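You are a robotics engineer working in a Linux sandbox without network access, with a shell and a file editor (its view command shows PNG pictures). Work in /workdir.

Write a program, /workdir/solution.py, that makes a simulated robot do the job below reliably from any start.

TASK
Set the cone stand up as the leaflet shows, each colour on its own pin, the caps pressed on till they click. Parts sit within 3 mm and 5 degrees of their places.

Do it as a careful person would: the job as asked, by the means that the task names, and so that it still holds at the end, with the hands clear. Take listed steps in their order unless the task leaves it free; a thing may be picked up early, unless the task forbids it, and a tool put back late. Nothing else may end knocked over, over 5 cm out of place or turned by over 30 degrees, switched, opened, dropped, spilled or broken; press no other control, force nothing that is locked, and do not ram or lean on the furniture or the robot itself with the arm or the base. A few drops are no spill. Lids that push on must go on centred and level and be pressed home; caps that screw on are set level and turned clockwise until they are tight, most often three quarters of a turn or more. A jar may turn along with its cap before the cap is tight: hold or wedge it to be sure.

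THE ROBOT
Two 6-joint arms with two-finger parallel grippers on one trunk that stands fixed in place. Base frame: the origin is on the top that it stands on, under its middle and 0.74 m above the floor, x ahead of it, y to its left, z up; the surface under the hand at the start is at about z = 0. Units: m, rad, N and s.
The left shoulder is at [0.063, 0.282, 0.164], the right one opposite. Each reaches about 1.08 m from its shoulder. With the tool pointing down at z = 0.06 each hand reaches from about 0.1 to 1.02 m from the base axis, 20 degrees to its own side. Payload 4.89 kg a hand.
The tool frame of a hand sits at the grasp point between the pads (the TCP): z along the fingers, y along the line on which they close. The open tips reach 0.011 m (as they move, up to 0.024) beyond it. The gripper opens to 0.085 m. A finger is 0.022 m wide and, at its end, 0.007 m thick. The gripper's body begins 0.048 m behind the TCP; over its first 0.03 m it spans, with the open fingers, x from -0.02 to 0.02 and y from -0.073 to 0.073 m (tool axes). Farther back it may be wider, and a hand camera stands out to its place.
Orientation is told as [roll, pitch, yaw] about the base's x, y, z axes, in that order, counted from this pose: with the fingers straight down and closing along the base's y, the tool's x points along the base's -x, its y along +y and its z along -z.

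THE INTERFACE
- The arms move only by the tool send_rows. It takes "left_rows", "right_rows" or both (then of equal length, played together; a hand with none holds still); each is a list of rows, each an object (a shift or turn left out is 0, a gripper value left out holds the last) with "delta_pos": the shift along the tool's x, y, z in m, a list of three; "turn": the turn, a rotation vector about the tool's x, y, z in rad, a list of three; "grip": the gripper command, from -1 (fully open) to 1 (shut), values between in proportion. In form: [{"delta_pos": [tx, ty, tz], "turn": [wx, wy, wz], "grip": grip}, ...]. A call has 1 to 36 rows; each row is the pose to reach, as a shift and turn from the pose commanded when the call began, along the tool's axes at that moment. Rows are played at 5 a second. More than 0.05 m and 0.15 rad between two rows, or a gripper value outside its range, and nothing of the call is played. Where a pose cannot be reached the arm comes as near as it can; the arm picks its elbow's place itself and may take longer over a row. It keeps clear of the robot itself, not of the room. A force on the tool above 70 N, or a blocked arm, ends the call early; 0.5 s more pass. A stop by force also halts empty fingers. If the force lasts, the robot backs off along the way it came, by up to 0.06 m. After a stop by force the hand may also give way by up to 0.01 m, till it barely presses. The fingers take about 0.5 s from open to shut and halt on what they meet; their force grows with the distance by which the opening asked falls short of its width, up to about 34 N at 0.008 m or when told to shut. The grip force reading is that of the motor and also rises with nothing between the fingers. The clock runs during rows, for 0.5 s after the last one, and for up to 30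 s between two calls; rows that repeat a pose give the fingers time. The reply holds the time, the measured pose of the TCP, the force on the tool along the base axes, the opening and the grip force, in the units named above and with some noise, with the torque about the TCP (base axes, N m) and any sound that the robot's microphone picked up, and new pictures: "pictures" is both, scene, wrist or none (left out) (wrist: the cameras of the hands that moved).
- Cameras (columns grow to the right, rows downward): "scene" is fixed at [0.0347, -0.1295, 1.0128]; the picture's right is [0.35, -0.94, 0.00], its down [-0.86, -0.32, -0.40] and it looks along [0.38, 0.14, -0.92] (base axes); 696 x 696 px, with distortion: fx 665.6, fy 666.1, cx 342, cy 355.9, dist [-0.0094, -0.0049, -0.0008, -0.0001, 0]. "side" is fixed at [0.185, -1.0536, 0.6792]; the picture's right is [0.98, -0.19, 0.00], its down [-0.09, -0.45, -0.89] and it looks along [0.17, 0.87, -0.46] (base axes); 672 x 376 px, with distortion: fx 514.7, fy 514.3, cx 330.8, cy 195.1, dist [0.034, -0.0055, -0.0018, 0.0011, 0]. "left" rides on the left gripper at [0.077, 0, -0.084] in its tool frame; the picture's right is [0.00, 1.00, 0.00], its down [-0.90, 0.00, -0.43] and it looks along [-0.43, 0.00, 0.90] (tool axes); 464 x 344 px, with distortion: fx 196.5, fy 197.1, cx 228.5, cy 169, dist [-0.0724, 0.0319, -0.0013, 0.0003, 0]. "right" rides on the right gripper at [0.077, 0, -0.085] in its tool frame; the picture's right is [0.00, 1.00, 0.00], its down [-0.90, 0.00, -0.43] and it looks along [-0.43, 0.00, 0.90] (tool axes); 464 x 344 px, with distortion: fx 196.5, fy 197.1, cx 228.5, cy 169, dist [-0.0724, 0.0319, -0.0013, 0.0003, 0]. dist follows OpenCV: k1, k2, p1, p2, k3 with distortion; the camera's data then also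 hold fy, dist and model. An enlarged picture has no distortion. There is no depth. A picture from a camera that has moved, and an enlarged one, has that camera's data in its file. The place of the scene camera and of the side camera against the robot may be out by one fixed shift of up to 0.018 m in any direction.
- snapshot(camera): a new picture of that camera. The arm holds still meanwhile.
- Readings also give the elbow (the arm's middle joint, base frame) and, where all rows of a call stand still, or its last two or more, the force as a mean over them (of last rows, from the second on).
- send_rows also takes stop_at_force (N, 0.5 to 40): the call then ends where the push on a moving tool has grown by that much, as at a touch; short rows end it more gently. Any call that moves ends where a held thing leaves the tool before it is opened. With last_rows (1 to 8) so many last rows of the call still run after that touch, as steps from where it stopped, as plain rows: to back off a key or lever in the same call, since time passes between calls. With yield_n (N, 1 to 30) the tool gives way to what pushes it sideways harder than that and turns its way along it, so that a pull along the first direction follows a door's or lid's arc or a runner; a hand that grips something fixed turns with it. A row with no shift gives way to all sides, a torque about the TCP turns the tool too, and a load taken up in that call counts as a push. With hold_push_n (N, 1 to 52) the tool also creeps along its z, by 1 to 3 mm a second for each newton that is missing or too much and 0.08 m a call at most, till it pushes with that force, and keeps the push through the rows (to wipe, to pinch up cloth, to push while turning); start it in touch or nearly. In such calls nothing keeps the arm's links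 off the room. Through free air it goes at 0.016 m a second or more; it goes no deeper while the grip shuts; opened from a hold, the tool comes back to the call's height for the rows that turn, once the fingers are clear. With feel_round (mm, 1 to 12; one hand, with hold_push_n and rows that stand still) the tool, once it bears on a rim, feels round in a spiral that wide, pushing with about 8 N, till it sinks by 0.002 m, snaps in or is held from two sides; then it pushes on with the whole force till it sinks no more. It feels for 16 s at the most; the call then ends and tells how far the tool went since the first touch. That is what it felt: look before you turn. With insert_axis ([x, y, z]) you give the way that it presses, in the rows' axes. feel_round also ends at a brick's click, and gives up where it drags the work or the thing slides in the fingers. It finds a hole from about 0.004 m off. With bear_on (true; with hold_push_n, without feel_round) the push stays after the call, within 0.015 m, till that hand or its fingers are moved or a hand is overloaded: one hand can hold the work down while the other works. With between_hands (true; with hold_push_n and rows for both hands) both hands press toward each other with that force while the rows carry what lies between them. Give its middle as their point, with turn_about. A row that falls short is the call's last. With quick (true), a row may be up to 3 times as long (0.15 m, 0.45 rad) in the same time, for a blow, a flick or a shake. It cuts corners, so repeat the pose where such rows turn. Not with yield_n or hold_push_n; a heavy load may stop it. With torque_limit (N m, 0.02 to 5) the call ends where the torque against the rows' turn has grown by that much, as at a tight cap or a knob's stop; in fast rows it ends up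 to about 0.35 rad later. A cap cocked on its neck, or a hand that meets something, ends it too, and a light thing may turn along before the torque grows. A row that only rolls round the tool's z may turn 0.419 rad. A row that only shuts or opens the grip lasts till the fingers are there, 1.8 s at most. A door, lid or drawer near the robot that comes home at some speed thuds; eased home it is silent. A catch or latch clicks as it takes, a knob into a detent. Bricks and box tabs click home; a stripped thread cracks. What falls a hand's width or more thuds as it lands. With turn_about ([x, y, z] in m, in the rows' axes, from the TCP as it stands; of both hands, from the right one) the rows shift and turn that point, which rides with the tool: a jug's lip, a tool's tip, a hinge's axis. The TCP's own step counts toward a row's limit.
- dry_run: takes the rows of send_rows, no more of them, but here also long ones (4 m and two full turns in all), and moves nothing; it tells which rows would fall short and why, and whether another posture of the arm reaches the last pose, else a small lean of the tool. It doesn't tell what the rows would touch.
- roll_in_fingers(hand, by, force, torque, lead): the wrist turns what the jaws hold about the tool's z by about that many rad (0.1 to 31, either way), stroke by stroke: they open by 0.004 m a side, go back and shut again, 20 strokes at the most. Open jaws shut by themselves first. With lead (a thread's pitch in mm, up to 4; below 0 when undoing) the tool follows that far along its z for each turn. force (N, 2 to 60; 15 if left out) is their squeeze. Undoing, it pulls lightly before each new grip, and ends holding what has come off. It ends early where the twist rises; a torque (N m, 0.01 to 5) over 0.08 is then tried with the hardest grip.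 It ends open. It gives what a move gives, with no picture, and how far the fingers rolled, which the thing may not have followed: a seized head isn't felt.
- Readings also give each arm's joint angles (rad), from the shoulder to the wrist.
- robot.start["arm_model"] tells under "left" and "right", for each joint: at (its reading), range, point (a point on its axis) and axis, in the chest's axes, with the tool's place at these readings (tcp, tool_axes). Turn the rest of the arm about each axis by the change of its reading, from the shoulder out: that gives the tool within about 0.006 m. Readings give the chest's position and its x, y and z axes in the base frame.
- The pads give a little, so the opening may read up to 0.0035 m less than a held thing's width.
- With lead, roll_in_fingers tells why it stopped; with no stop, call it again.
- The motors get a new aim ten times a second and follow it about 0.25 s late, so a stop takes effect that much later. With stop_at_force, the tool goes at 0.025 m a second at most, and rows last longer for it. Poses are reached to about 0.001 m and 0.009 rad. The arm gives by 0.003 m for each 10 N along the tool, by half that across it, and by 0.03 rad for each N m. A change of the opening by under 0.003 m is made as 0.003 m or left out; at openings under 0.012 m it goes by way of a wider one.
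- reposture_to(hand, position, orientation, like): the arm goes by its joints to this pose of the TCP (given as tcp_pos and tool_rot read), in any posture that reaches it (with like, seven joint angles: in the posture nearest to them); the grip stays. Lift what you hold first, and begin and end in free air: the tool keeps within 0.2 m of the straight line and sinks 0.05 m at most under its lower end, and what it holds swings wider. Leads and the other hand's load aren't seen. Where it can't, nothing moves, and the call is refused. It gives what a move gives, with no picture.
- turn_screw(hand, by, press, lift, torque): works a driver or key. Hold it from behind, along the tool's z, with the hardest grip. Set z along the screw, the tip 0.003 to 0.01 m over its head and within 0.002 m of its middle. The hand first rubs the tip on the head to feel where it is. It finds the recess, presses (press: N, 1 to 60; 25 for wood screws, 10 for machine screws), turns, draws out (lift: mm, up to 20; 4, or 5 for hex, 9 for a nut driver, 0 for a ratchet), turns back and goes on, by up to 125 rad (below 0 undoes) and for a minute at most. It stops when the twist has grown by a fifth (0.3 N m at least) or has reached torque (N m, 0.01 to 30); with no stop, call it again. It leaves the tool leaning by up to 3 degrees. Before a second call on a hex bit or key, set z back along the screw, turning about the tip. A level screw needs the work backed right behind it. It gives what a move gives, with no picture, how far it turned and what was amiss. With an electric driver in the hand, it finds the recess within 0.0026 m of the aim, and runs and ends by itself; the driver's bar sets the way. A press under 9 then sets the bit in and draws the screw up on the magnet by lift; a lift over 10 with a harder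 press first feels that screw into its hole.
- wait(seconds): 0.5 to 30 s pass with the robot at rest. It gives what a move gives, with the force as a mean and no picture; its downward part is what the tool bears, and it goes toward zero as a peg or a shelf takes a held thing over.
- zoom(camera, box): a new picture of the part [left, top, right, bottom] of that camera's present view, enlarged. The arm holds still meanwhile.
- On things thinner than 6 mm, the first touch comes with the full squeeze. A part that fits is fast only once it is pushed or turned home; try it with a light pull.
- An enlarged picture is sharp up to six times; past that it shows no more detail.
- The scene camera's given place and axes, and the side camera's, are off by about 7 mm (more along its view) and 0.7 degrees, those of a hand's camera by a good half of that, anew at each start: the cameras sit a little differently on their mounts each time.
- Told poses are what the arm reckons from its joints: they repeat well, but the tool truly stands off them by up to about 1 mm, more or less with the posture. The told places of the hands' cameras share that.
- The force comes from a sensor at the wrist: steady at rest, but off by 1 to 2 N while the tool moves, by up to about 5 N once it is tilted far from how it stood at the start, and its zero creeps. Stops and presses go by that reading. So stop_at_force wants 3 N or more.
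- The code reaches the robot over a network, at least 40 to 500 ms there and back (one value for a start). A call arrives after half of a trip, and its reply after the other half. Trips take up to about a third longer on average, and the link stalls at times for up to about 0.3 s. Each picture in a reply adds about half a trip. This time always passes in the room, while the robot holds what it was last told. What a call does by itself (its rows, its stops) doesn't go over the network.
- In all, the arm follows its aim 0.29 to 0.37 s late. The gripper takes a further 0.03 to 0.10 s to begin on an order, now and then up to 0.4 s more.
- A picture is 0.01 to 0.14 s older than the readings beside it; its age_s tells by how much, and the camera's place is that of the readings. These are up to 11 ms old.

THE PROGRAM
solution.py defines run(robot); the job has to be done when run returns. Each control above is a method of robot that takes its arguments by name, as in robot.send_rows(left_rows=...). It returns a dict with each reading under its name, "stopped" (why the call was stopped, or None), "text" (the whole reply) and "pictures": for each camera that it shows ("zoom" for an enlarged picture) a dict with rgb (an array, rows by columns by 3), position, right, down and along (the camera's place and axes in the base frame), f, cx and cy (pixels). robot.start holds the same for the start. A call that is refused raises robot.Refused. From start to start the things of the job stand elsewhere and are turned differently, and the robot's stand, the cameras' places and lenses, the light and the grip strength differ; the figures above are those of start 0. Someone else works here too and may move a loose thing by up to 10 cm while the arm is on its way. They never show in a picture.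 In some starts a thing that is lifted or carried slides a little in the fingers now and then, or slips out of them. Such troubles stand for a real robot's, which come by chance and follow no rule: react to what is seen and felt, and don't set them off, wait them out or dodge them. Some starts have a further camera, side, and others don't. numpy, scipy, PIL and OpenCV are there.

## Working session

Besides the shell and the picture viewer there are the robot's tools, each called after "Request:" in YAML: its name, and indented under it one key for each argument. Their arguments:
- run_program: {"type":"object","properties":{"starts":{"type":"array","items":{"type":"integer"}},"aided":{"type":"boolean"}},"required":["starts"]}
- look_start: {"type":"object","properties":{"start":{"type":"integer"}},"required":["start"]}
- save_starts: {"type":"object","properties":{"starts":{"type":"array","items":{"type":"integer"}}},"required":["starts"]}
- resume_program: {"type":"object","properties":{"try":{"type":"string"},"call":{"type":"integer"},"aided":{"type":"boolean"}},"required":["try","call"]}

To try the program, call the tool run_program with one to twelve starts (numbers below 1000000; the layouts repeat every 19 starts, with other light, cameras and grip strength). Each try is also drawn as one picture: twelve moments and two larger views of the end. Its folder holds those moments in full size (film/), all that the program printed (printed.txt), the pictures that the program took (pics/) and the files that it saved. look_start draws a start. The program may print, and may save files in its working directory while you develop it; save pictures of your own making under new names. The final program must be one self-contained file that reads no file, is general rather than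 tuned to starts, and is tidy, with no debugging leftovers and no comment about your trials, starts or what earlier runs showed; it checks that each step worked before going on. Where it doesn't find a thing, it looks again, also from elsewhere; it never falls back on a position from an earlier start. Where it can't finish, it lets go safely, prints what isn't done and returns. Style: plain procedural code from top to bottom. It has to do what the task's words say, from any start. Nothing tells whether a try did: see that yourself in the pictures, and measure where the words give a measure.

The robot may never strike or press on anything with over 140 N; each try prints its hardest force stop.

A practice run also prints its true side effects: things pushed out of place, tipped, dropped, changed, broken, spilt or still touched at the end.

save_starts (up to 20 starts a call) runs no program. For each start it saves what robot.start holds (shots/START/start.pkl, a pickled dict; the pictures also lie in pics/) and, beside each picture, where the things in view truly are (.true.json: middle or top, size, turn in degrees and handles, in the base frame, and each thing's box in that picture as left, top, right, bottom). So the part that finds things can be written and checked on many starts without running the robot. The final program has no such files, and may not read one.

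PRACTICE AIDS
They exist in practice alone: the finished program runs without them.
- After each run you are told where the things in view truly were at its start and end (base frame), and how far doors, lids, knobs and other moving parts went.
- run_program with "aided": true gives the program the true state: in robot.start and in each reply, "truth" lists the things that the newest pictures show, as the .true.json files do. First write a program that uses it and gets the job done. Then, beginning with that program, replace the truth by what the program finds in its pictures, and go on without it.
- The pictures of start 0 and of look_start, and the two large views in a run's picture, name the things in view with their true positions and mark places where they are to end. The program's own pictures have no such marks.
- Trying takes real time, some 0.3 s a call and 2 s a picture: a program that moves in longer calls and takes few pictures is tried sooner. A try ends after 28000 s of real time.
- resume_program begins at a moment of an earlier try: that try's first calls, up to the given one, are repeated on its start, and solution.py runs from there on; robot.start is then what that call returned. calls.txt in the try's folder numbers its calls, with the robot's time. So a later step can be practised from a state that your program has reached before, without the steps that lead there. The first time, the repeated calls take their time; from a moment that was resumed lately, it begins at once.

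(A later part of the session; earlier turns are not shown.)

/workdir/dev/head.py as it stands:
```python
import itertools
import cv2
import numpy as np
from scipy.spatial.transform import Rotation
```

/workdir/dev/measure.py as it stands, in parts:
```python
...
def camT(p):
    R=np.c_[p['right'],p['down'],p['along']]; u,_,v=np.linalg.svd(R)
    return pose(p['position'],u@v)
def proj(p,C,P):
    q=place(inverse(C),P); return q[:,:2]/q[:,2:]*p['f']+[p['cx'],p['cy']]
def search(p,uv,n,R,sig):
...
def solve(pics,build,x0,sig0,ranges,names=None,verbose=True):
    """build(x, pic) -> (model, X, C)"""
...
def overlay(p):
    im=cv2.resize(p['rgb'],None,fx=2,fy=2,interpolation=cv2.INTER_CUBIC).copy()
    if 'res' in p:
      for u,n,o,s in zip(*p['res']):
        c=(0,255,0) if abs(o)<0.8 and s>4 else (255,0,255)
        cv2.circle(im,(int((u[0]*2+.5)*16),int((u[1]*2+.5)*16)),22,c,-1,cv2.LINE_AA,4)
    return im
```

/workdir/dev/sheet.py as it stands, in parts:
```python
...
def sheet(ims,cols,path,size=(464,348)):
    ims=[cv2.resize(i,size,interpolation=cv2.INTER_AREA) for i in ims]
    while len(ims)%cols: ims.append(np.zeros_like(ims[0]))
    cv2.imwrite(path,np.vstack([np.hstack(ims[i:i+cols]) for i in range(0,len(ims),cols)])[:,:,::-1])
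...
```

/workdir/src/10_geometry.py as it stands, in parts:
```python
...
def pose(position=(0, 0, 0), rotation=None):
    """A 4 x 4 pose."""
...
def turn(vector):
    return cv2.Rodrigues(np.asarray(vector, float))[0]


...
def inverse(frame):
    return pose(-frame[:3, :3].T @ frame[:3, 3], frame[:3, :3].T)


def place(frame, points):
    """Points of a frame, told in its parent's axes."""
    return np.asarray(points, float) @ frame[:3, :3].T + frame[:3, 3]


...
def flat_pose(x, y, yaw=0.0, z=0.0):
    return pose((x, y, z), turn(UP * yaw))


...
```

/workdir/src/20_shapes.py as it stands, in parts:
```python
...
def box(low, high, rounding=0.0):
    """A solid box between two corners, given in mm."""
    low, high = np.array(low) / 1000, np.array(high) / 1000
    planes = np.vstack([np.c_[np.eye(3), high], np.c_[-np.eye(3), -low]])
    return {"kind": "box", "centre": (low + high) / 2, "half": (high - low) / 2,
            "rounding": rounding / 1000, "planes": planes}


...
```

View /workdir/view/a.png

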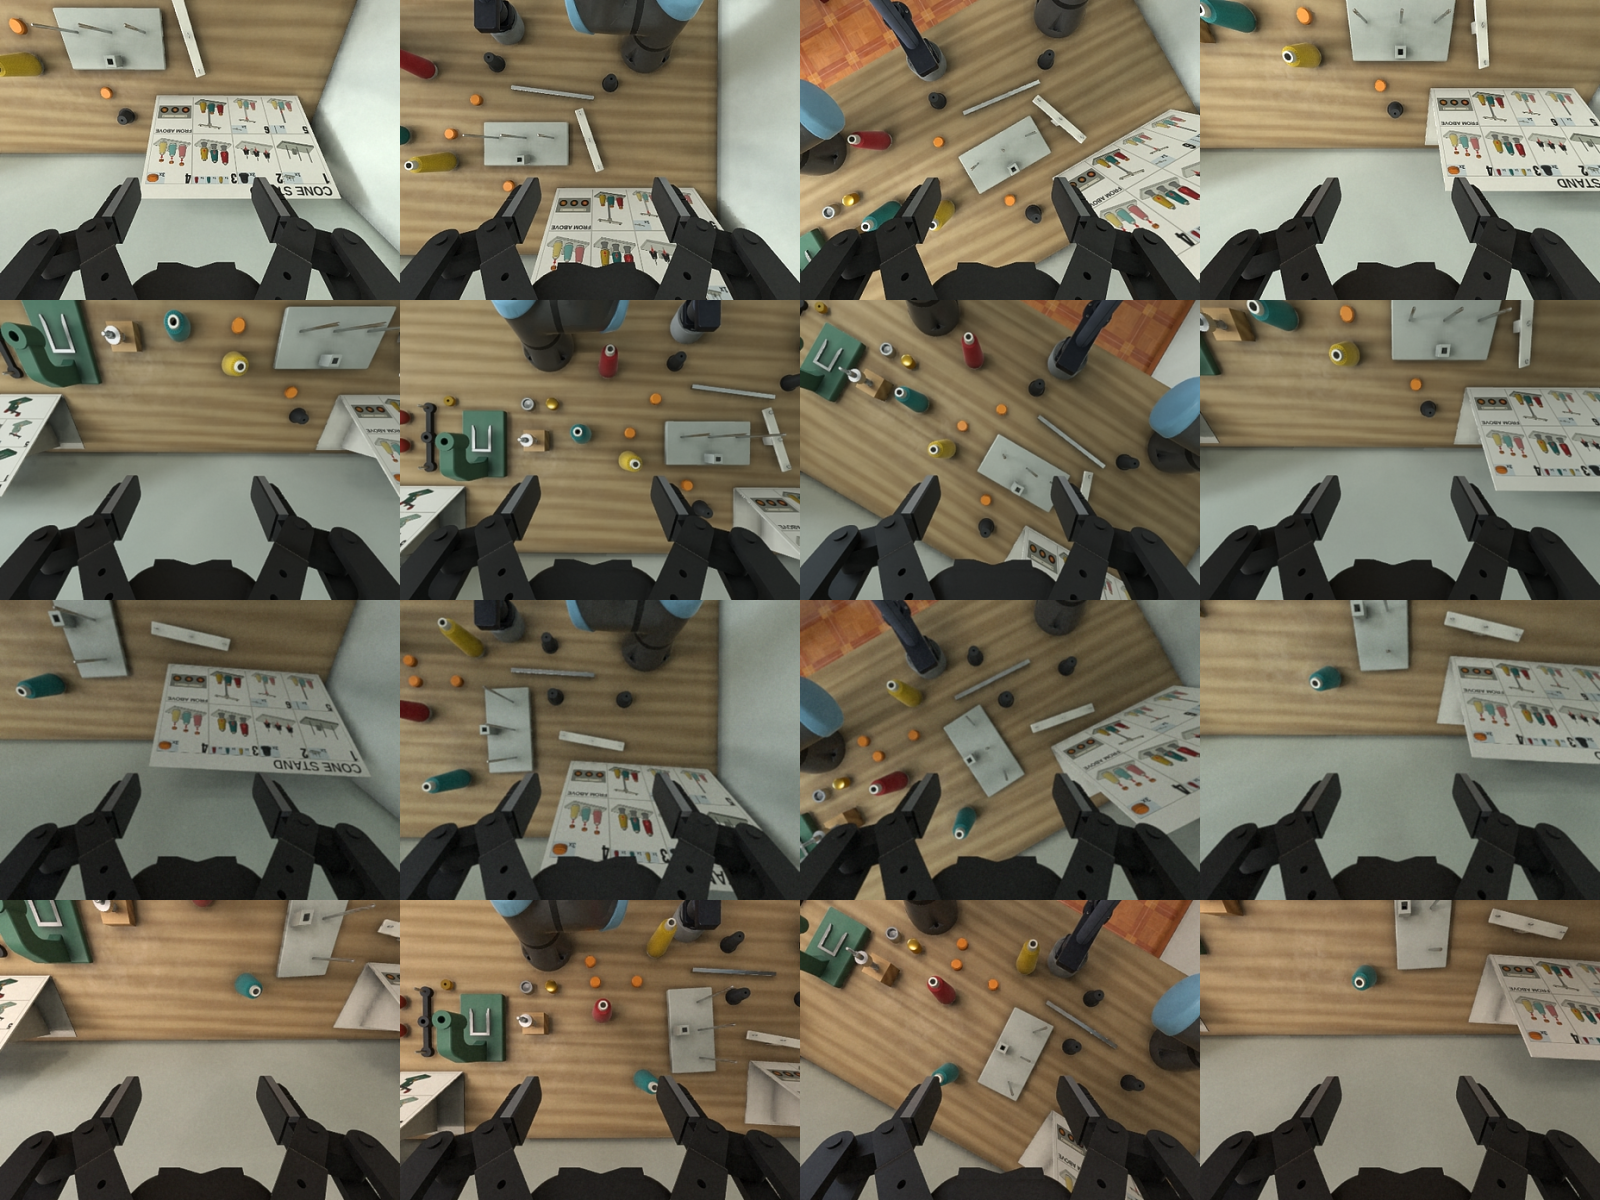

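Request:
run_program:
  starts: [19,21,24,27,28,29,30,31,32,34,35,36]

```text
start 19: the program ran to its end; ended at 27 s after 23 calls; force stops 0; side effects: none; picture: runs/008_start19/film.png
truly, at the start (base frame, m): stand base middle [0.353, 0.01, 0.073], turned -90.0 degrees; cone holder middle [0.092, 0.195, 0.021], turned -113.0 degrees; red thread cone middle [0.517, -0.029, 0.057], turned -141.0 degrees; cone holder middle [0.316, 0.291, 0.021], turned -27.0 degrees; teal thread cone middle [0.111, -0.031, 0.057], turned -62.0 degrees; cone holder middle [0.438, 0.181, 0.021], turned -85.0 degrees; yellow thread cone middle [0.266, -0.274, 0.057], turned 65.0 degrees; square mast middle [0.214, -0.033, 0.006], turned 68.0 degrees; thread guide middle [0.419, 0.393, 0.022], turned 66.0 degrees; cone cap middle [0.493, 0.046, 0.007], turned -91.0 degrees; cone cap middle [0.487, -0.18, 0.007], turned 73.0 degrees; cone cap middle [0.42, -0.164, 0.007], turned -101.0 degrees; leaflet middle [0.585, 0.31, 0.133], turned -90.0 degrees; press spindle middle [0.348, -0.5, 0.069], turned -90.0 degrees
truly, at the end (base frame, m): stand base middle [0.353, 0.01, 0.073], turned -90.0 degrees; cone holder middle [0.092, 0.195, 0.021], turned -113.0 degrees; red thread cone middle [0.517, -0.029, 0.057], turned -141.0 degrees; cone holder middle [0.316, 0.291, 0.021], turned -27.0 degrees; teal thread cone middle [0.111, -0.031, 0.057], turned -62.0 degrees; cone holder middle [0.438, 0.181, 0.021], turned -85.0 degrees; yellow thread cone middle [0.266, -0.274, 0.057], turned 65.0 degrees; square mast middle [0.214, -0.033, 0.006], turned 68.0 degrees; thread guide middle [0.419, 0.393, 0.022], turned 66.0 degrees; cone cap middle [0.493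, 0.046, 0.007], turned -91.0 degrees; cone cap middle [0.487, -0.18, 0.007], turned 73.0 degrees; cone cap middle [0.42, -0.164, 0.007], turned -101.0 degrees; leaflet middle [0.585, 0.31, 0.133], turned -90.0 degrees; press spindle middle [0.348, -0.5, 0.069], turned -90.0 degrees

start 21: the program ran to its end; ended at 28 s after 23 calls; force stops 0; side effects: none; picture: runs/008_start21/film.png
truly, at the start (base frame, m): stand base middle [0.362, 0.012, 0.073], turned -81.0 degrees; cone holder middle [0.291, 0.341, 0.021], turned -123.0 degrees; red thread cone middle [0.4, -0.195, 0.057], turned -157.0 degrees; cone holder middle [0.383, 0.312, 0.021], turned -5.0 degrees; teal thread cone middle [0.605, -0.218, 0.057], turned 8.0 degrees; cone holder middle [0.173, 0.09, 0.021], turned 163.0 degrees; yellow thread cone middle [0.526, -0.071, 0.057], turned -43.0 degrees; square mast middle [0.248, 0.045, 0.006], turned 56.0 degrees; thread guide middle [0.471, 0.256, 0.022], turned -95.0 degrees; cone cap middle [0.207, -0.239, 0.007], turned 65.0 degrees; cone cap middle [0.303, -0.378, 0.007], turned -26.0 degrees; cone cap middle [0.465, -0.29, 0.007], turned 91.0 degrees; leaflet middle [0.615, 0.267, 0.133], turned -88.0 degrees; press spindle middle [0.398, -0.5, 0.069], turned -90.0 degrees
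truly, at the end (base frame, m): stand base middle [0.362, 0.012, 0.073], turned -81.0 degrees; cone holder middle [0.291, 0.341, 0.021], turned -123.0 degrees; red thread cone middle [0.4, -0.195, 0.057], turned -157.0 degrees; cone holder middle [0.383, 0.312, 0.021], turned -5.0 degrees; teal thread cone middle [0.605, -0.218, 0.057], turned 8.0 degrees; cone holder middle [0.173, 0.09, 0.021], turned 163.0 degrees; yellow thread cone middle [0.526, -0.071, 0.057], turned -43.0 degrees; square mast middle [0.248, 0.045, 0.006], turned 56.0 degrees; thread guide middle [0.471, 0.256, 0.022], turned -95.0 degrees; cone cap middle [0.207, -0.239, 0.007], turned 65.0 degrees; cone cap middle [0.303, -0.378, 0.007], turned -26.0 degrees; cone cap middle [0.465, -0.29, 0.007], turned 91.0 degrees; leaflet middle [0.615, 0.267, 0.133], turned -88.0 degrees; press spindle middle [0.398, -0.5, 0.069], turned -90.0 degrees

start 24: the program ran to its end; ended at 29 s after 23 calls; force stops 0; side effects: none; picture: runs/008_start24/film.png
truly, at the start (base frame, m): stand base middle [0.454, -0.078, 0.073], turned 9.0 degrees; cone holder middle [0.34, 0.12, 0.021], turned 173.0 degrees; red thread cone middle [0.472, -0.385, 0.057], turned -18.0 degrees; cone holder middle [0.377, 0.233, 0.021], turned -12.0 degrees; teal thread cone middle [0.14, -0.205, 0.057], turned 134.0 degrees; cone holder middle [0.248, 0.225, 0.021], turned 66.0 degrees; yellow thread cone middle [0.281, -0.265, 0.057], turned -115.0 degrees; square mast middle [0.223, 0.032, 0.006], turned 39.0 degrees; thread guide middle [0.473, 0.138, 0.022], turned -85.0 degrees; cone cap middle [0.377, -0.238, 0.007], turned -81.0 degrees; cone cap middle [0.448, -0.232, 0.007], turned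 -109.0 degrees; cone cap middle [0.567, -0.232, 0.007], turned -60.0 degrees; leaflet middle [0.614, 0.31, 0.133], turned -91.0 degrees
truly, at the end (base frame, m): stand base middle [0.454, -0.078, 0.073], turned 9.0 degrees; cone holder middle [0.34, 0.12, 0.021], turned 173.0 degrees; red thread cone middle [0.472, -0.385, 0.057], turned -18.0 degrees; cone holder middle [0.377, 0.233, 0.021], turned -12.0 degrees; teal thread cone middle [0.14, -0.205, 0.057], turned 134.0 degrees; cone holder middle [0.248, 0.225, 0.021], turned 66.0 degrees; yellow thread cone middle [0.281, -0.265, 0.057], turned -115.0 degrees; square mast middle [0.223, 0.032, 0.006], turned 39.0 degrees; thread guide middle [0.473, 0.138, 0.022], turned -85.0 degrees; cone cap middle [0.377, -0.238, 0.007], turned -81.0 degrees; cone cap middle [0.448, -0.232, 0.007], turned -109.0 degrees; cone cap middle [0.567, -0.232, 0.007], turned -60.0 degrees; leaflet middle [0.614, 0.31, 0.133], turned -91.0 degrees; press spindle middle [0.398, -0.55, 0.069], turned -90.0 degrees

start 27: the program ran to its end; ended at 24 s after 23 calls; force stops 0; side effects: none; picture: runs/008_start27/film.png
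truly, at the start (base frame, m): stand base middle [0.353, 0.01, 0.073], turned -90.0 degrees; cone holder middle [0.474, 0.041, 0.021], turned 156.0 degrees; red thread cone middle [0.126, -0.051, 0.057], turned 112.0 degrees; cone holder middle [0.178, 0.264, 0.021], turned -63.0 degrees; teal thread cone middle [0.366, -0.337, 0.057], turned 12.0 degrees; cone holder middle [0.301, 0.26, 0.021], turned -104.0 degrees; yellow thread cone middle [0.324, -0.216, 0.057], turned -47.0 degrees; square mast middle [0.216, 0.082, 0.006], turned 68.0 degrees; thread guide middle [0.398, 0.292, 0.022], turned 65.0 degrees; cone cap middle [0.238, -0.14, 0.007], turned -140.0 degrees; cone cap middle [0.476, -0.126, 0.007], turned 7.0 degrees; cone cap middle [0.121, 0.154, 0.007], turned -172.0 degrees; leaflet middle [0.585, 0.31, 0.133], turned -90.0 degrees; press spindle middle [0.348, -0.5, 0.069], turned -90.0 degrees; punch die middle [0.238, -0.455, 0.015], turned -90.0 degrees
truly, at the end (base frame, m): stand base middle [0.353, 0.01, 0.073], turned -90.0 degrees; cone holder middle [0.474, 0.041, 0.021], turned 156.0 degrees; red thread cone middle [0.126, -0.051, 0.057], turned 112.0 degrees; cone holder middle [0.178, 0.264, 0.021], turned -63.0 degrees; teal thread cone middle [0.366, -0.337, 0.057], turned 12.0 degrees; cone holder middle [0.301, 0.26, 0.021], turned -104.0 degrees; yellow thread cone middle [0.324, -0.216, 0.057], turned -47.0 degrees; square mast middle [0.216, 0.082, 0.006], turned 68.0 degrees; thread guide middle [0.398, 0.292, 0.022], turned 65.0 degrees; cone cap middle [0.238, -0.14, 0.007], turned -140.0 degrees; cone cap middle [0.476, -0.126, 0.007], turned 7.0 degrees; cone cap middle [0.121, 0.154, 0.007], turned -172.0 degrees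; leaflet middle [0.585, 0.31, 0.133], turned -90.0 degrees; press spindle middle [0.348, -0.5, 0.069], turned -90.0 degrees

start 28: the program ran to its end; ended at 25 s after 23 calls; force stops 0; side effects: none; picture: runs/008_start28/film.png
truly, at the start (base frame, m): stand base middle [0.365, 0.07, 0.073], turned -83.0 degrees; cone holder middle [0.367, 0.289, 0.021], turned 150.0 degrees; red thread cone middle [0.165, -0.149, 0.057], turned 58.0 degrees; cone holder middle [0.338, 0.446, 0.021], turned 177.0 degrees; teal thread cone middle [0.188, 0.163, 0.057], turned -79.0 degrees; cone holder middle [0.543, 0.056, 0.021], turned -179.0 degrees; yellow thread cone middle [0.494, -0.15, 0.057], turned 137.0 degrees; square mast middle [0.259, 0.088, 0.006], turned 57.0 degrees; thread guide middle [0.459, 0.372, 0.022], turned -103.0 degrees; cone cap middle [0.271, -0.221, 0.007], turned -174.0 degrees; cone cap middle [0.075, -0.176, 0.007], turned 113.0 degrees; cone cap middle [0.447, -0.228, 0.007], turned 159.0 degrees; leaflet middle [0.614, 0.354, 0.133], turned -91.0 degrees; press spindle middle [0.398, -0.45, 0.069], turned -90.0 degrees
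truly, at the end (base frame, m): stand base middle [0.365, 0.07, 0.073], turned -83.0 degrees; cone holder middle [0.367, 0.289, 0.021], turned 150.0 degrees; red thread cone middle [0.165, -0.149, 0.057], turned 58.0 degrees; cone holder middle [0.338, 0.446, 0.021], turned 177.0 degrees; teal thread cone middle [0.188, 0.163, 0.057], turned -79.0 degrees; cone holder middle [0.543, 0.056, 0.021], turned -179.0 degrees; yellow thread cone middle [0.494, -0.15, 0.057], turned 137.0 degrees; square mast middle [0.259, 0.088, 0.006], turned 57.0 degrees; thread guide middle [0.459, 0.372, 0.022], turned -103.0 degrees; cone cap middle [0.271, -0.221, 0.007], turned -174.0 degrees; cone cap middle [0.075, -0.176, 0.007], turned 113.0 degrees; cone cap middle [0.447, -0.228, 0.007], turned 159.0 degrees; press spindle middle [0.398, -0.45, 0.069], turned -90.0 degrees; leaflet middle [0.614, 0.354, 0.133], turned -91.0 degrees; punch die middle [0.288, -0.405, 0.015], turned -90.0 degrees

start 29: the program ran to its end; ended at 29 s after 23 calls; force stops 0; side effects: none; picture: runs/008_start29/film.png
truly, at the start (base frame, m): stand base middle [0.351, -0.05, 0.073], turned -86.0 degrees; cone holder middle [0.095, -0.045, 0.021], turned 92.0 degrees; red thread cone middle [0.301, -0.386, 0.057], turned -71.0 degrees; cone holder middle [0.316, 0.319, 0.021], turned 101.0 degrees; teal thread cone middle [0.204, -0.204, 0.057], turned -103.0 degrees; cone holder middle [0.508, -0.013, 0.021], turned 90.0 degrees; yellow thread cone middle [0.604, -0.106, 0.057], turned -16.0 degrees; square mast middle [0.178, 0.074, 0.006], turned 71.0 degrees; thread guide middle [0.41, 0.257, 0.022], turned 109.0 degrees; cone cap middle [0.432, -0.226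, 0.007], turned 65.0 degrees; cone cap middle [0.404, -0.315, 0.007], turned 6.0 degrees; cone cap middle [0.095, -0.299, 0.007], turned -36.0 degrees; leaflet middle [0.585, 0.26, 0.133], turned -90.0 degrees; press spindle middle [0.348, -0.55, 0.069], turned -90.0 degrees
truly, at the end (base frame, m): stand base middle [0.351, -0.05, 0.073], turned -86.0 degrees; cone holder middle [0.095, -0.045, 0.021], turned 92.0 degrees; red thread cone middle [0.301, -0.386, 0.057], turned -71.0 degrees; cone holder middle [0.316, 0.319, 0.021], turned 101.0 degrees; teal thread cone middle [0.204, -0.204, 0.057], turned -103.0 degrees; cone holder middle [0.508, -0.013, 0.021], turned 90.0 degrees; yellow thread cone middle [0.604, -0.106, 0.057], turned -16.0 degrees; square mast middle [0.178, 0.074, 0.006], turned 71.0 degrees; thread guide middle [0.41, 0.257, 0.022], turned 109.0 degrees; cone cap middle [0.432, -0.226, 0.007], turned 65.0 degrees; cone cap middle [0.404, -0.315, 0.007], turned 6.0 degrees; cone cap middle [0.095, -0.299, 0.007], turned -36.0 degrees; leaflet middle [0.585, 0.26, 0.133], turned -90.0 degrees; press spindle middle [0.348, -0.55, 0.069], turned -90.0 degrees

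start 30: the program ran to its end; ended at 28 s after 23 calls; force stops 0; side effects: none; picture: runs/008_start30/film.png
truly, at the start (base frame, m): stand base middle [0.349, -0.078, 0.073], turned -91.0 degrees; cone holder middle [0.164, 0.24, 0.021], turned -16.0 degrees; red thread cone middle [0.214, -0.428, 0.057], turned -27.0 degrees; cone holder middle [0.351, 0.251, 0.021], turned -59.0 degrees; teal thread cone middle [0.309, -0.323, 0.057], turned 13.0 degrees; cone holder middle [0.347, 0.169, 0.021], turned -103.0 degrees; yellow thread cone middle [0.161, -0.054, 0.057], turned 166.0 degrees; square mast middle [0.242, -0.001, 0.006], turned 51.0 degrees; thread guide middle [0.458, 0.179, 0.022], turned -89.0 degrees; cone cap middle [0.097, -0.207, 0.007], turned 125.0 degrees; cone cap middle [0.416, -0.35, 0.007], turned 65.0 degrees; cone cap middle [0.171, -0.16, 0.007], turned 78.0 degrees; leaflet middle [0.609, 0.291, 0.133], turned -89.0 degrees; press spindle middle [0.398, -0.55, 0.069], turned -90.0 degrees
truly, at the end (base frame, m): stand base middle [0.349, -0.078, 0.073], turned -91.0 degrees; cone holder middle [0.164, 0.24, 0.021], turned -16.0 degrees; red thread cone middle [0.214, -0.428, 0.057], turned -27.0 degrees; cone holder middle [0.351, 0.251, 0.021], turned -59.0 degrees; teal thread cone middle [0.309, -0.323, 0.057], turned 13.0 degrees; cone holder middle [0.347, 0.169, 0.021], turned -103.0 degrees; yellow thread cone middle [0.161, -0.054, 0.057], turned 166.0 degrees; square mast middle [0.242, -0.001, 0.006], turned 51.0 degrees; thread guide middle [0.458, 0.179, 0.022], turned -89.0 degrees; cone cap middle [0.097, -0.207, 0.007], turned 125.0 degrees; cone cap middle [0.416, -0.35, 0.007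], turned 65.0 degrees; cone cap middle [0.171, -0.16, 0.007], turned 78.0 degrees; leaflet middle [0.609, 0.291, 0.133], turned -89.0 degrees; press spindle middle [0.398, -0.55, 0.069], turned -90.0 degrees

start 31: the program ran to its end; ended at 25 s after 23 calls; force stops 0; side effects: none; picture: runs/008_start31/film.png
truly, at the start (base frame, m): stand base middle [0.333, 0.025, 0.073], turned -74.0 degrees; cone holder middle [0.111, 0.185, 0.021], turned -23.0 degrees; red thread cone middle [0.144, -0.241, 0.057], turned -178.0 degrees; cone holder middle [0.196, 0.216, 0.021], turned 89.0 degrees; teal thread cone middle [0.494, -0.075, 0.057], turned -58.0 degrees; cone holder middle [0.23, 0.335, 0.021], turned 22.0 degrees; yellow thread cone middle [0.465, -0.261, 0.057], turned 89.0 degrees; square mast middle [0.198, 0.045, 0.006], turned 56.0 degrees; thread guide middle [0.408, 0.302, 0.022], turned 63.0 degrees; cone cap middle [0.139, 0.067, 0.007], turned -61.0 degrees; cone cap middle [0.374, -0.162, 0.007], turned 93.0 degrees; cone cap middle [0.104, -0.022, 0.007], turned -82.0 degrees; leaflet middle [0.585, 0.31, 0.133], turned -90.0 degrees
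truly, at the end (base frame, m): stand base middle [0.333, 0.025, 0.073], turned -74.0 degrees; cone holder middle [0.111, 0.185, 0.021], turned -23.0 degrees; red thread cone middle [0.144, -0.241, 0.057], turned -178.0 degrees; cone holder middle [0.196, 0.216, 0.021], turned 89.0 degrees; teal thread cone middle [0.494, -0.075, 0.057], turned -58.0 degrees; cone holder middle [0.23, 0.335, 0.021], turned 22.0 degrees; yellow thread cone middle [0.465, -0.261, 0.057], turned 89.0 degrees; square mast middle [0.198, 0.045, 0.006], turned 56.0 degrees; thread guide middle [0.408, 0.302, 0.022], turned 63.0 degrees; cone cap middle [0.139, 0.067, 0.007], turned -61.0 degrees; cone cap middle [0.374, -0.162, 0.007], turned 93.0 degrees; cone cap middle [0.104, -0.022, 0.007], turned -82.0 degrees; leaflet middle [0.585, 0.31, 0.133], turned -90.0 degrees; press spindle middle [0.348, -0.5, 0.069], turned -90.0 degrees

start 32: the program ran to its end; ended at 31 s after 23 calls; force stops 0; side effects: none; picture: runs/008_start32/film.png
truly, at the start (base frame, m): stand base middle [0.388, -0.002, 0.073], turned -84.0 degrees; cone holder middle [0.325, 0.4, 0.021], turned 44.0 degrees; red thread cone middle [0.523, -0.31, 0.057], turned 80.0 degrees; cone holder middle [0.193, 0.326, 0.021], turned 46.0 degrees; teal thread cone middle [0.151, -0.135, 0.057], turned -136.0 degrees; cone holder middle [0.387, 0.238, 0.021], turned 157.0 degrees; yellow thread cone middle [0.553, -0.199, 0.057], turned 167.0 degrees; square mast middle [0.225, 0.082, 0.006], turned 44.0 degrees; thread guide middle [0.466, 0.273, 0.022], turned -91.0 degrees; cone cap middle [0.338, -0.314, 0.007], turned 63.0 degrees; cone cap middle [0.546, -0.016, 0.007], turned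 -15.0 degrees; cone cap middle [0.183, -0.267, 0.007], turned -167.0 degrees; leaflet middle [0.613, 0.318, 0.133], turned -90.0 degrees; press spindle middle [0.398, -0.5, 0.069], turned -90.0 degrees; punch die middle [0.288, -0.455, 0.015], turned -90.0 degrees
truly, at the end (base frame, m): stand base middle [0.388, -0.002, 0.073], turned -84.0 degrees; cone holder middle [0.325, 0.4, 0.021], turned 44.0 degrees; red thread cone middle [0.523, -0.31, 0.057], turned 80.0 degrees; cone holder middle [0.193, 0.326, 0.021], turned 46.0 degrees; teal thread cone middle [0.151, -0.135, 0.057], turned -136.0 degrees; cone holder middle [0.387, 0.238, 0.021], turned 157.0 degrees; yellow thread cone middle [0.553, -0.199, 0.057], turned 167.0 degrees; square mast middle [0.225, 0.082, 0.006], turned 44.0 degrees; thread guide middle [0.466, 0.273, 0.022], turned -91.0 degrees; cone cap middle [0.338, -0.314, 0.007], turned 63.0 degrees; cone cap middle [0.546, -0.016, 0.007], turned -15.0 degrees; cone cap middle [0.183, -0.267, 0.007], turned -167.0 degrees; leaflet middle [0.613, 0.318, 0.133], turned -90.0 degrees; press spindle middle [0.398, -0.5, 0.069], turned -90.0 degrees

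start 34: the program ran to its end; ended at 29 s after 23 calls; force stops 0; side effects: none; picture: runs/008_start34/film.png
truly, at the start (base frame, m): stand base middle [0.409, 0.02, 0.073], turned -97.0 degrees; cone holder middle [0.363, 0.243, 0.021], turned -45.0 degrees; red thread cone middle [0.391, -0.292, 0.057], turned 103.0 degrees; cone holder middle [0.178, 0.261, 0.021], turned -165.0 degrees; teal thread cone middle [0.171, 0.048, 0.057], turned 143.0 degrees; cone holder middle [0.568, -0.021, 0.021], turned -172.0 degrees; yellow thread cone middle [0.434, -0.194, 0.057], turned 158.0 degrees; square mast middle [0.248, 0.095, 0.006], turned 56.0 degrees; thread guide middle [0.288, 0.368, 0.022], turned -164.0 degrees; cone cap middle [0.291, 0.066, 0.007], turned 156.0 degrees; cone cap middle [0.335, -0.161, 0.007], turned -166.0 degrees; cone cap middle [0.571, -0.131, 0.007], turned -178.0 degrees; leaflet middle [0.615, 0.407, 0.133], turned -94.0 degrees; press spindle middle [0.398, -0.45, 0.069], turned -90.0 degrees
truly, at the end (base frame, m): stand base middle [0.409, 0.02, 0.073], turned -97.0 degrees; cone holder middle [0.363, 0.243, 0.021], turned -45.0 degrees; red thread cone middle [0.391, -0.292, 0.057], turned 103.0 degrees; cone holder middle [0.178, 0.261, 0.021], turned -165.0 degrees; teal thread cone middle [0.171, 0.048, 0.057], turned 143.0 degrees; cone holder middle [0.568, -0.021, 0.021], turned -172.0 degrees; yellow thread cone middle [0.434, -0.194, 0.057], turned 158.0 degrees; square mast middle [0.248, 0.095, 0.006], turned 56.0 degrees; thread guide middle [0.288, 0.368, 0.022], turned -164.0 degrees; cone cap middle [0.291, 0.066, 0.007], turned 156.0 degrees; cone cap middle [0.335, -0.161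, 0.007], turned -166.0 degrees; cone cap middle [0.571, -0.131, 0.007], turned -178.0 degrees; press spindle middle [0.398, -0.45, 0.069], turned -90.0 degrees; leaflet middle [0.615, 0.407, 0.133], turned -94.0 degrees; punch die middle [0.288, -0.405, 0.015], turned -90.0 degrees

start 35: the program ran to its end; ended at 26 s after 23 calls; force stops 0; side effects: none; picture: runs/008_start35/film.png
truly, at the start (base frame, m): stand base middle [0.396, 0.116, 0.073], turned 1.0 degrees; cone holder middle [0.22, 0.326, 0.021], turned 6.0 degrees; red thread cone middle [0.352, -0.153, 0.057], turned -170.0 degrees; cone holder middle [0.356, 0.269, 0.021], turned -27.0 degrees; teal thread cone middle [0.241, -0.041, 0.057], turned -92.0 degrees; cone holder middle [0.084, 0.096, 0.021], turned 115.0 degrees; yellow thread cone middle [0.207, -0.146, 0.057], turned 69.0 degrees; square mast middle [0.21, 0.134, 0.006], turned 67.0 degrees; thread guide middle [0.429, 0.319, 0.022], turned -94.0 degrees; cone cap middle [0.331, -0.236, 0.007], turned -178.0 degrees; cone cap middle [0.508, -0.051, 0.007], turned -68.0 degrees; cone cap middle [0.393, -0.054, 0.007], turned -109.0 degrees; leaflet middle [0.569, 0.438, 0.133], turned -93.0 degrees; press spindle middle [0.348, -0.4, 0.069], turned -90.0 degrees; punch die middle [0.238, -0.355, 0.015], turned -90.0 degrees; press frame middle [0.358, -0.56, 0.073], turned -90.0 degrees
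truly, at the end (base frame, m): stand base middle [0.396, 0.116, 0.073], turned 1.0 degrees; cone holder middle [0.22, 0.326, 0.021], turned 6.0 degrees; red thread cone middle [0.352, -0.153, 0.057], turned -170.0 degrees; cone holder middle [0.356, 0.269, 0.021], turned -27.0 degrees; teal thread cone middle [0.241, -0.041, 0.057], turned -92.0 degrees; cone holder middle [0.084, 0.096, 0.021], turned 115.0 degrees; yellow thread cone middle [0.207, -0.146, 0.057], turned 69.0 degrees; square mast middle [0.21, 0.134, 0.006], turned 67.0 degrees; thread guide middle [0.429, 0.319, 0.022], turned -94.0 degrees; cone cap middle [0.331, -0.236, 0.007], turned -178.0 degrees; cone cap middle [0.508, -0.051, 0.007], turned -68.0 degrees; cone cap middle [0.393, -0.054, 0.007], turned -109.0 degrees; press spindle middle [0.348, -0.4, 0.069], turned -90.0 degrees; leaflet middle [0.569, 0.438, 0.133], turned -93.0 degrees; punch die middle [0.238, -0.355, 0.015], turned -90.0 degrees

start 36: the program ran to its end; ended at 27 s after 23 calls; force stops 0; side effects: none; picture: runs/008_start36/film.png
truly, at the start (base frame, m): stand base middle [0.359, -0.018, 0.073], turned -90.0 degrees; cone holder middle [0.369, 0.32, 0.021], turned 11.0 degrees; red thread cone middle [0.173, -0.044, 0.057], turned -14.0 degrees; cone holder middle [0.295, 0.157, 0.021], turned -88.0 degrees; teal thread cone middle [0.281, -0.405, 0.057], turned -76.0 degrees; cone holder middle [0.512, -0.109, 0.021], turned -99.0 degrees; yellow thread cone middle [0.535, -0.206, 0.057], turned 110.0 degrees; square mast middle [0.244, -0.03, 0.006], turned 55.0 degrees; thread guide middle [0.48, 0.219, 0.022], turned -73.0 degrees; cone cap middle [0.218, 0.159, 0.007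], turned -95.0 degrees; cone cap middle [0.187, -0.218, 0.007], turned -52.0 degrees; cone cap middle [0.334, -0.302, 0.007], turned -166.0 degrees; leaflet middle [0.635, 0.26, 0.133], turned -90.0 degrees; press spindle middle [0.398, -0.55, 0.069], turned -90.0 degrees
truly, at the end (base frame, m): stand base middle [0.359, -0.018, 0.073], turned -90.0 degrees; cone holder middle [0.369, 0.32, 0.021], turned 11.0 degrees; red thread cone middle [0.173, -0.044, 0.057], turned -14.0 degrees; cone holder middle [0.295, 0.157, 0.021], turned -88.0 degrees; teal thread cone middle [0.281, -0.405, 0.057], turned -76.0 degrees; cone holder middle [0.512, -0.109, 0.021], turned -99.0 degrees; yellow thread cone middle [0.535, -0.206, 0.057], turned 110.0 degrees; square mast middle [0.244, -0.03, 0.006], turned 55.0 degrees; thread guide middle [0.48, 0.219, 0.022], turned -73.0 degrees; cone cap middle [0.218, 0.159, 0.007], turned -95.0 degrees; cone cap middle [0.187, -0.218, 0.007], turned -52.0 degrees; cone cap middle [0.334, -0.302, 0.007], turned -166.0 degrees; leaflet middle [0.635, 0.26, 0.133], turned -90.0 degrees; press spindle middle [0.398, -0.55, 0.069], turned -90.0 degrees
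```

```bash
cd /workdir; cat > dev/data.py <<'EOF'
import json,pickle,glob,re,numpy as np
def truth(s):
    seen={}
    for c in ['scene','side','left','right']:
        for t in json.load(open(f'/workdir/shots/{s%19}/pics/000_{c}.true.json'))['things']:
            seen.setdefault((t['name'],tuple(t['centre'])),t)
    return list(seen.values())
def surveys():
    out={}
    for f in sorted(glob.glob('/workdir/runs/00[78]_start*/log.pkl')):
        out[int(re.search(r'start(\d+)',f).group(1))]=pickle.load(open(f,'rb'))
    return dict(sorted(out.items()))
EOF
cat > dev/c1.py <<'EOF'
exec(open('/workdir/dev/measure.py').read())
import sys; sys.path.insert(0,'dev'); from data import *; from sheet import sheet
import collections
S=surveys(); st=collections.defaultdict(list)
def feat(rgb):
    l=np.log(cv2.GaussianBlur(rgb.astype(np.float32),(0,0),0.8)+6)
    return np.dstack([l[...,0]-l[...,1],l[...,2]-l[...,1],l[...,1]])
def samp(F,p,P):
    uv=proj(p,camT(p),P); ok=(uv[:,0]>2)&(uv[:,0]<460)&(uv[:,1]>2)&(uv[:,1]<195)&(place(inverse(camT(p)),P)[:,2]>0)
    return F[uv[ok,1].round().astype(int),uv[ok,0].round().astype(int)]
g=np.stack(np.meshgrid(np.arange(0.05,0.62,.01),np.arange(-.4,.45,.01),[0]),-1).reshape(-1,3)
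for s,(L,_) in S.items():
    for p in L[1:]:
        F=feat(p['rgb']); w=samp(F,p,g)
        m=np.median(w,0)
        for _ in range(4): m=np.median(w[np.linalg.norm(w[:,:2]-m[:2],axis=1)<0.15],0)
        st['woodref'].append(m); st['wood']+=list((w-m)[np.linalg.norm(w[:,:2]-m[:2],axis=1)<0.25][::20])
        for t in truth(s):
            c=np.array(t['centre'],float); n=t['name']
            if n=='stand base': c=place(flat_pose(c[0],c[1],np.radians(t['yaw'])),[0.05,0.035,0.018])
            if n=='thread guide': c=place(flat_pose(c[0],c[1],np.radians(t['yaw'])),[0.045,0,0.031])
            if 'thread cone' in n: c[2]=0.03
            if n=='square mast': c[2]=0.011
            if n=='press spindle': c+=[0.02,0.025,-0.04]
            if n=='leaflet': continue
            if np.linalg.norm(c[:2]-p['position'][:2])>0.35: continue
            st[n]+=list(samp(F,p,c[None])-m)
for k,v in st.items():
    v=np.array(v); print(k,len(v),' | '.join(' '.join(f'{x:.2f}' for x in np.percentile(v[:,i],[2,10,50,90,98])) for i in range(3)))
# bird's-eye views
def bird(p,z=0):
    X,Y=np.meshgrid(np.arange(0.8,-0.2,-.0025),np.arange(0.8,-0.4,-.0025),indexing='ij')
    uv=proj(p,camT(p),np.c_[X.ravel(),Y.ravel(),np.full(X.size,z)]).astype(np.float32).reshape(*X.shape,2)
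    im=cv2.remap(p['rgb'],uv[...,0],uv[...,1],cv2.INTER_LINEAR)
    im[::40]=im[::40]//2+100; im[:,::40]=im[:,::40]//2+100
    return im
sheet([bird(S[s][0][i]) for s in (3,19,35) for i in (2,3,4)],3,'view/a.png',(480,400))
EOF
python3 dev/c1.py
```

```text
woodref 144 0.09 0.13 0.18 0.21 0.23 | -0.40 -0.37 -0.33 -0.29 -0.27 | 4.32 4.40 4.58 4.85 4.97
wood 15835 -0.14 -0.04 -0.00 0.02 0.04 | -0.06 -0.04 0.00 0.08 0.20 | -0.85 -0.29 0.00 0.23 0.37
stand base 94 -0.20 -0.19 -0.18 -0.17 -0.16 | 0.20 0.21 0.23 0.24 0.25 | 0.16 0.24 0.40 0.53 0.57
cone holder 189 -0.23 -0.21 -0.18 -0.16 -0.14 | 0.21 0.24 0.27 0.30 0.32 | -1.40 -1.11 -0.78 -0.64 -0.49
square mast 63 -0.21 -0.18 -0.16 -0.12 -0.10 | 0.16 0.20 0.25 0.27 0.28 | -0.05 0.02 0.26 0.42 0.52
thread guide 64 -0.16 -0.16 -0.15 -0.14 -0.13 | 0.18 0.19 0.21 0.23 0.24 | 0.29 0.38 0.56 0.66 0.73
cone cap 185 0.18 0.23 0.32 0.35 0.37 | -0.75 -0.70 -0.49 -0.19 -0.12 | -0.09 0.03 0.17 0.34 0.42
red thread cone 56 -0.04 0.45 0.89 0.98 1.03 | 0.11 0.17 0.26 0.31 0.34 | -1.41 -1.32 -1.10 -0.33 0.35
teal thread cone 56 -1.07 -1.01 -0.93 -0.36 -0.18 | 0.14 0.20 0.25 0.29 0.31 | -0.67 -0.52 -0.29 0.35 0.60
yellow thread cone 61 -0.14 -0.02 0.03 0.06 0.08 | -1.07 -1.01 -0.87 -0.54 0.19 | -0.39 -0.30 -0.06 0.34 0.47
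press spindle 32 0.01 0.02 0.13 0.19 0.21 | -0.36 -0.32 -0.17 0.03 0.04 | -0.72 -0.64 -0.35 0.30 0.34
punch die 8 -0.05 -0.02 0.04 0.08 0.08 | -0.78 -0.78 -0.54 -0.35 -0.34 | 0.17 0.20 0.48 0.66 0.67
cup die 1 -0.16 -0.16 -0.16 -0.16 -0.16 | 0.30 0.30 0.30 0.30 0.30 | 0.34 0.34 0.34 0.34 0.34
```

View /workdir/view/a.png

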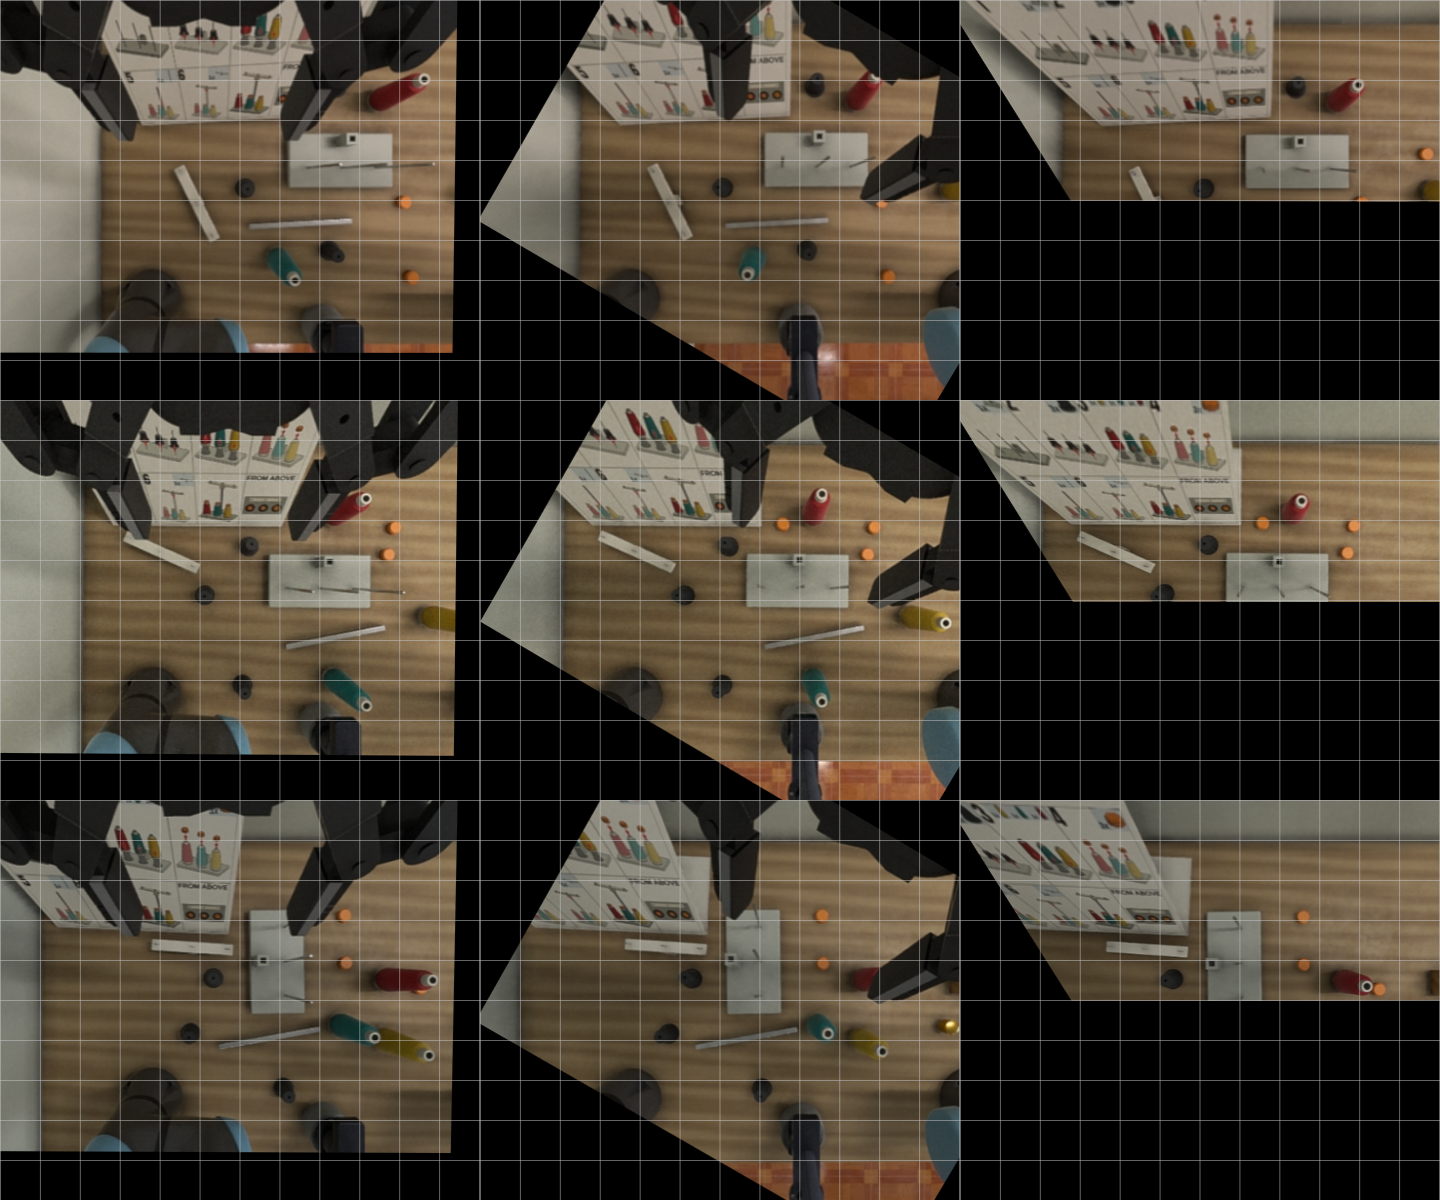

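```bash
cd /workdir; cat > dev/c2.py <<'EOF'
exec(open('/workdir/dev/measure.py').read())
import sys; sys.path.insert(0,'dev'); from data import *; from sheet import sheet
S=surveys(); out=[]
for s in (4,28):
    L=S[s][0]; t=[t for t in truth(s) if t['name']=='leaflet'][0]
    pics=[L[1],L[2],L[3],L[4]]
    for p in pics: p['T']=camT(p)
    P=dict(dx=(0,4),dy=(-96.5,4),tilt=(30,2),len=(305,8),w=(210,1)); names=list(P)
    def build(x,p):
        X=flat_pose(t['centre'][0],t['centre'][1],np.radians(t['yaw']))@pose((x[0]/1e3,x[1]/1e3,0),turn((-np.radians(x[2]),0,0)))
        return [box((-x[4],0,0),(x[4],1,x[3]),0.4)],X,p['T']
    solve(pics,build,[P[k][0] for k in names],[P[k][1] for k in names],[20,15,10,8,6,4],names,False)
    out+=[overlay(pics[0])]
import pickle
for s in (0,3,10,13):
    p=pickle.load(open(f'shots/{s}/start.pkl','rb'))['pictures']['side']
    X,Z=np.meshgrid(np.arange(-0.3,0.2,.00125),np.arange(0.4,-0.05,-.00125))
    uv=proj(p,camT(p),np.c_[X.ravel(),0*X.ravel(),Z.ravel()]).astype(np.float32).reshape(*X.shape,2)
    im=(255*(cv2.remap(p['rgb'],uv[...,0],uv[...,1],cv2.INTER_LINEAR)/255.)**0.6).astype(np.uint8)
    im[::80]=(255,0,0); im[:,::80]=(255,0,0); out.append(im)
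sheet(out,3,'view/a.png',(400,360))
EOF
python3 dev/c2.py
```

```text
dx 2.15(0.50); dy -91.71(0.46); tilt 29.88(0.32); len 301.37(0.59); w 210.44(0.53)
dx 1.25(0.51); dy -99.82(0.39); tilt 29.83(0.34); len 301.79(0.56); w 210.36(0.53)
```

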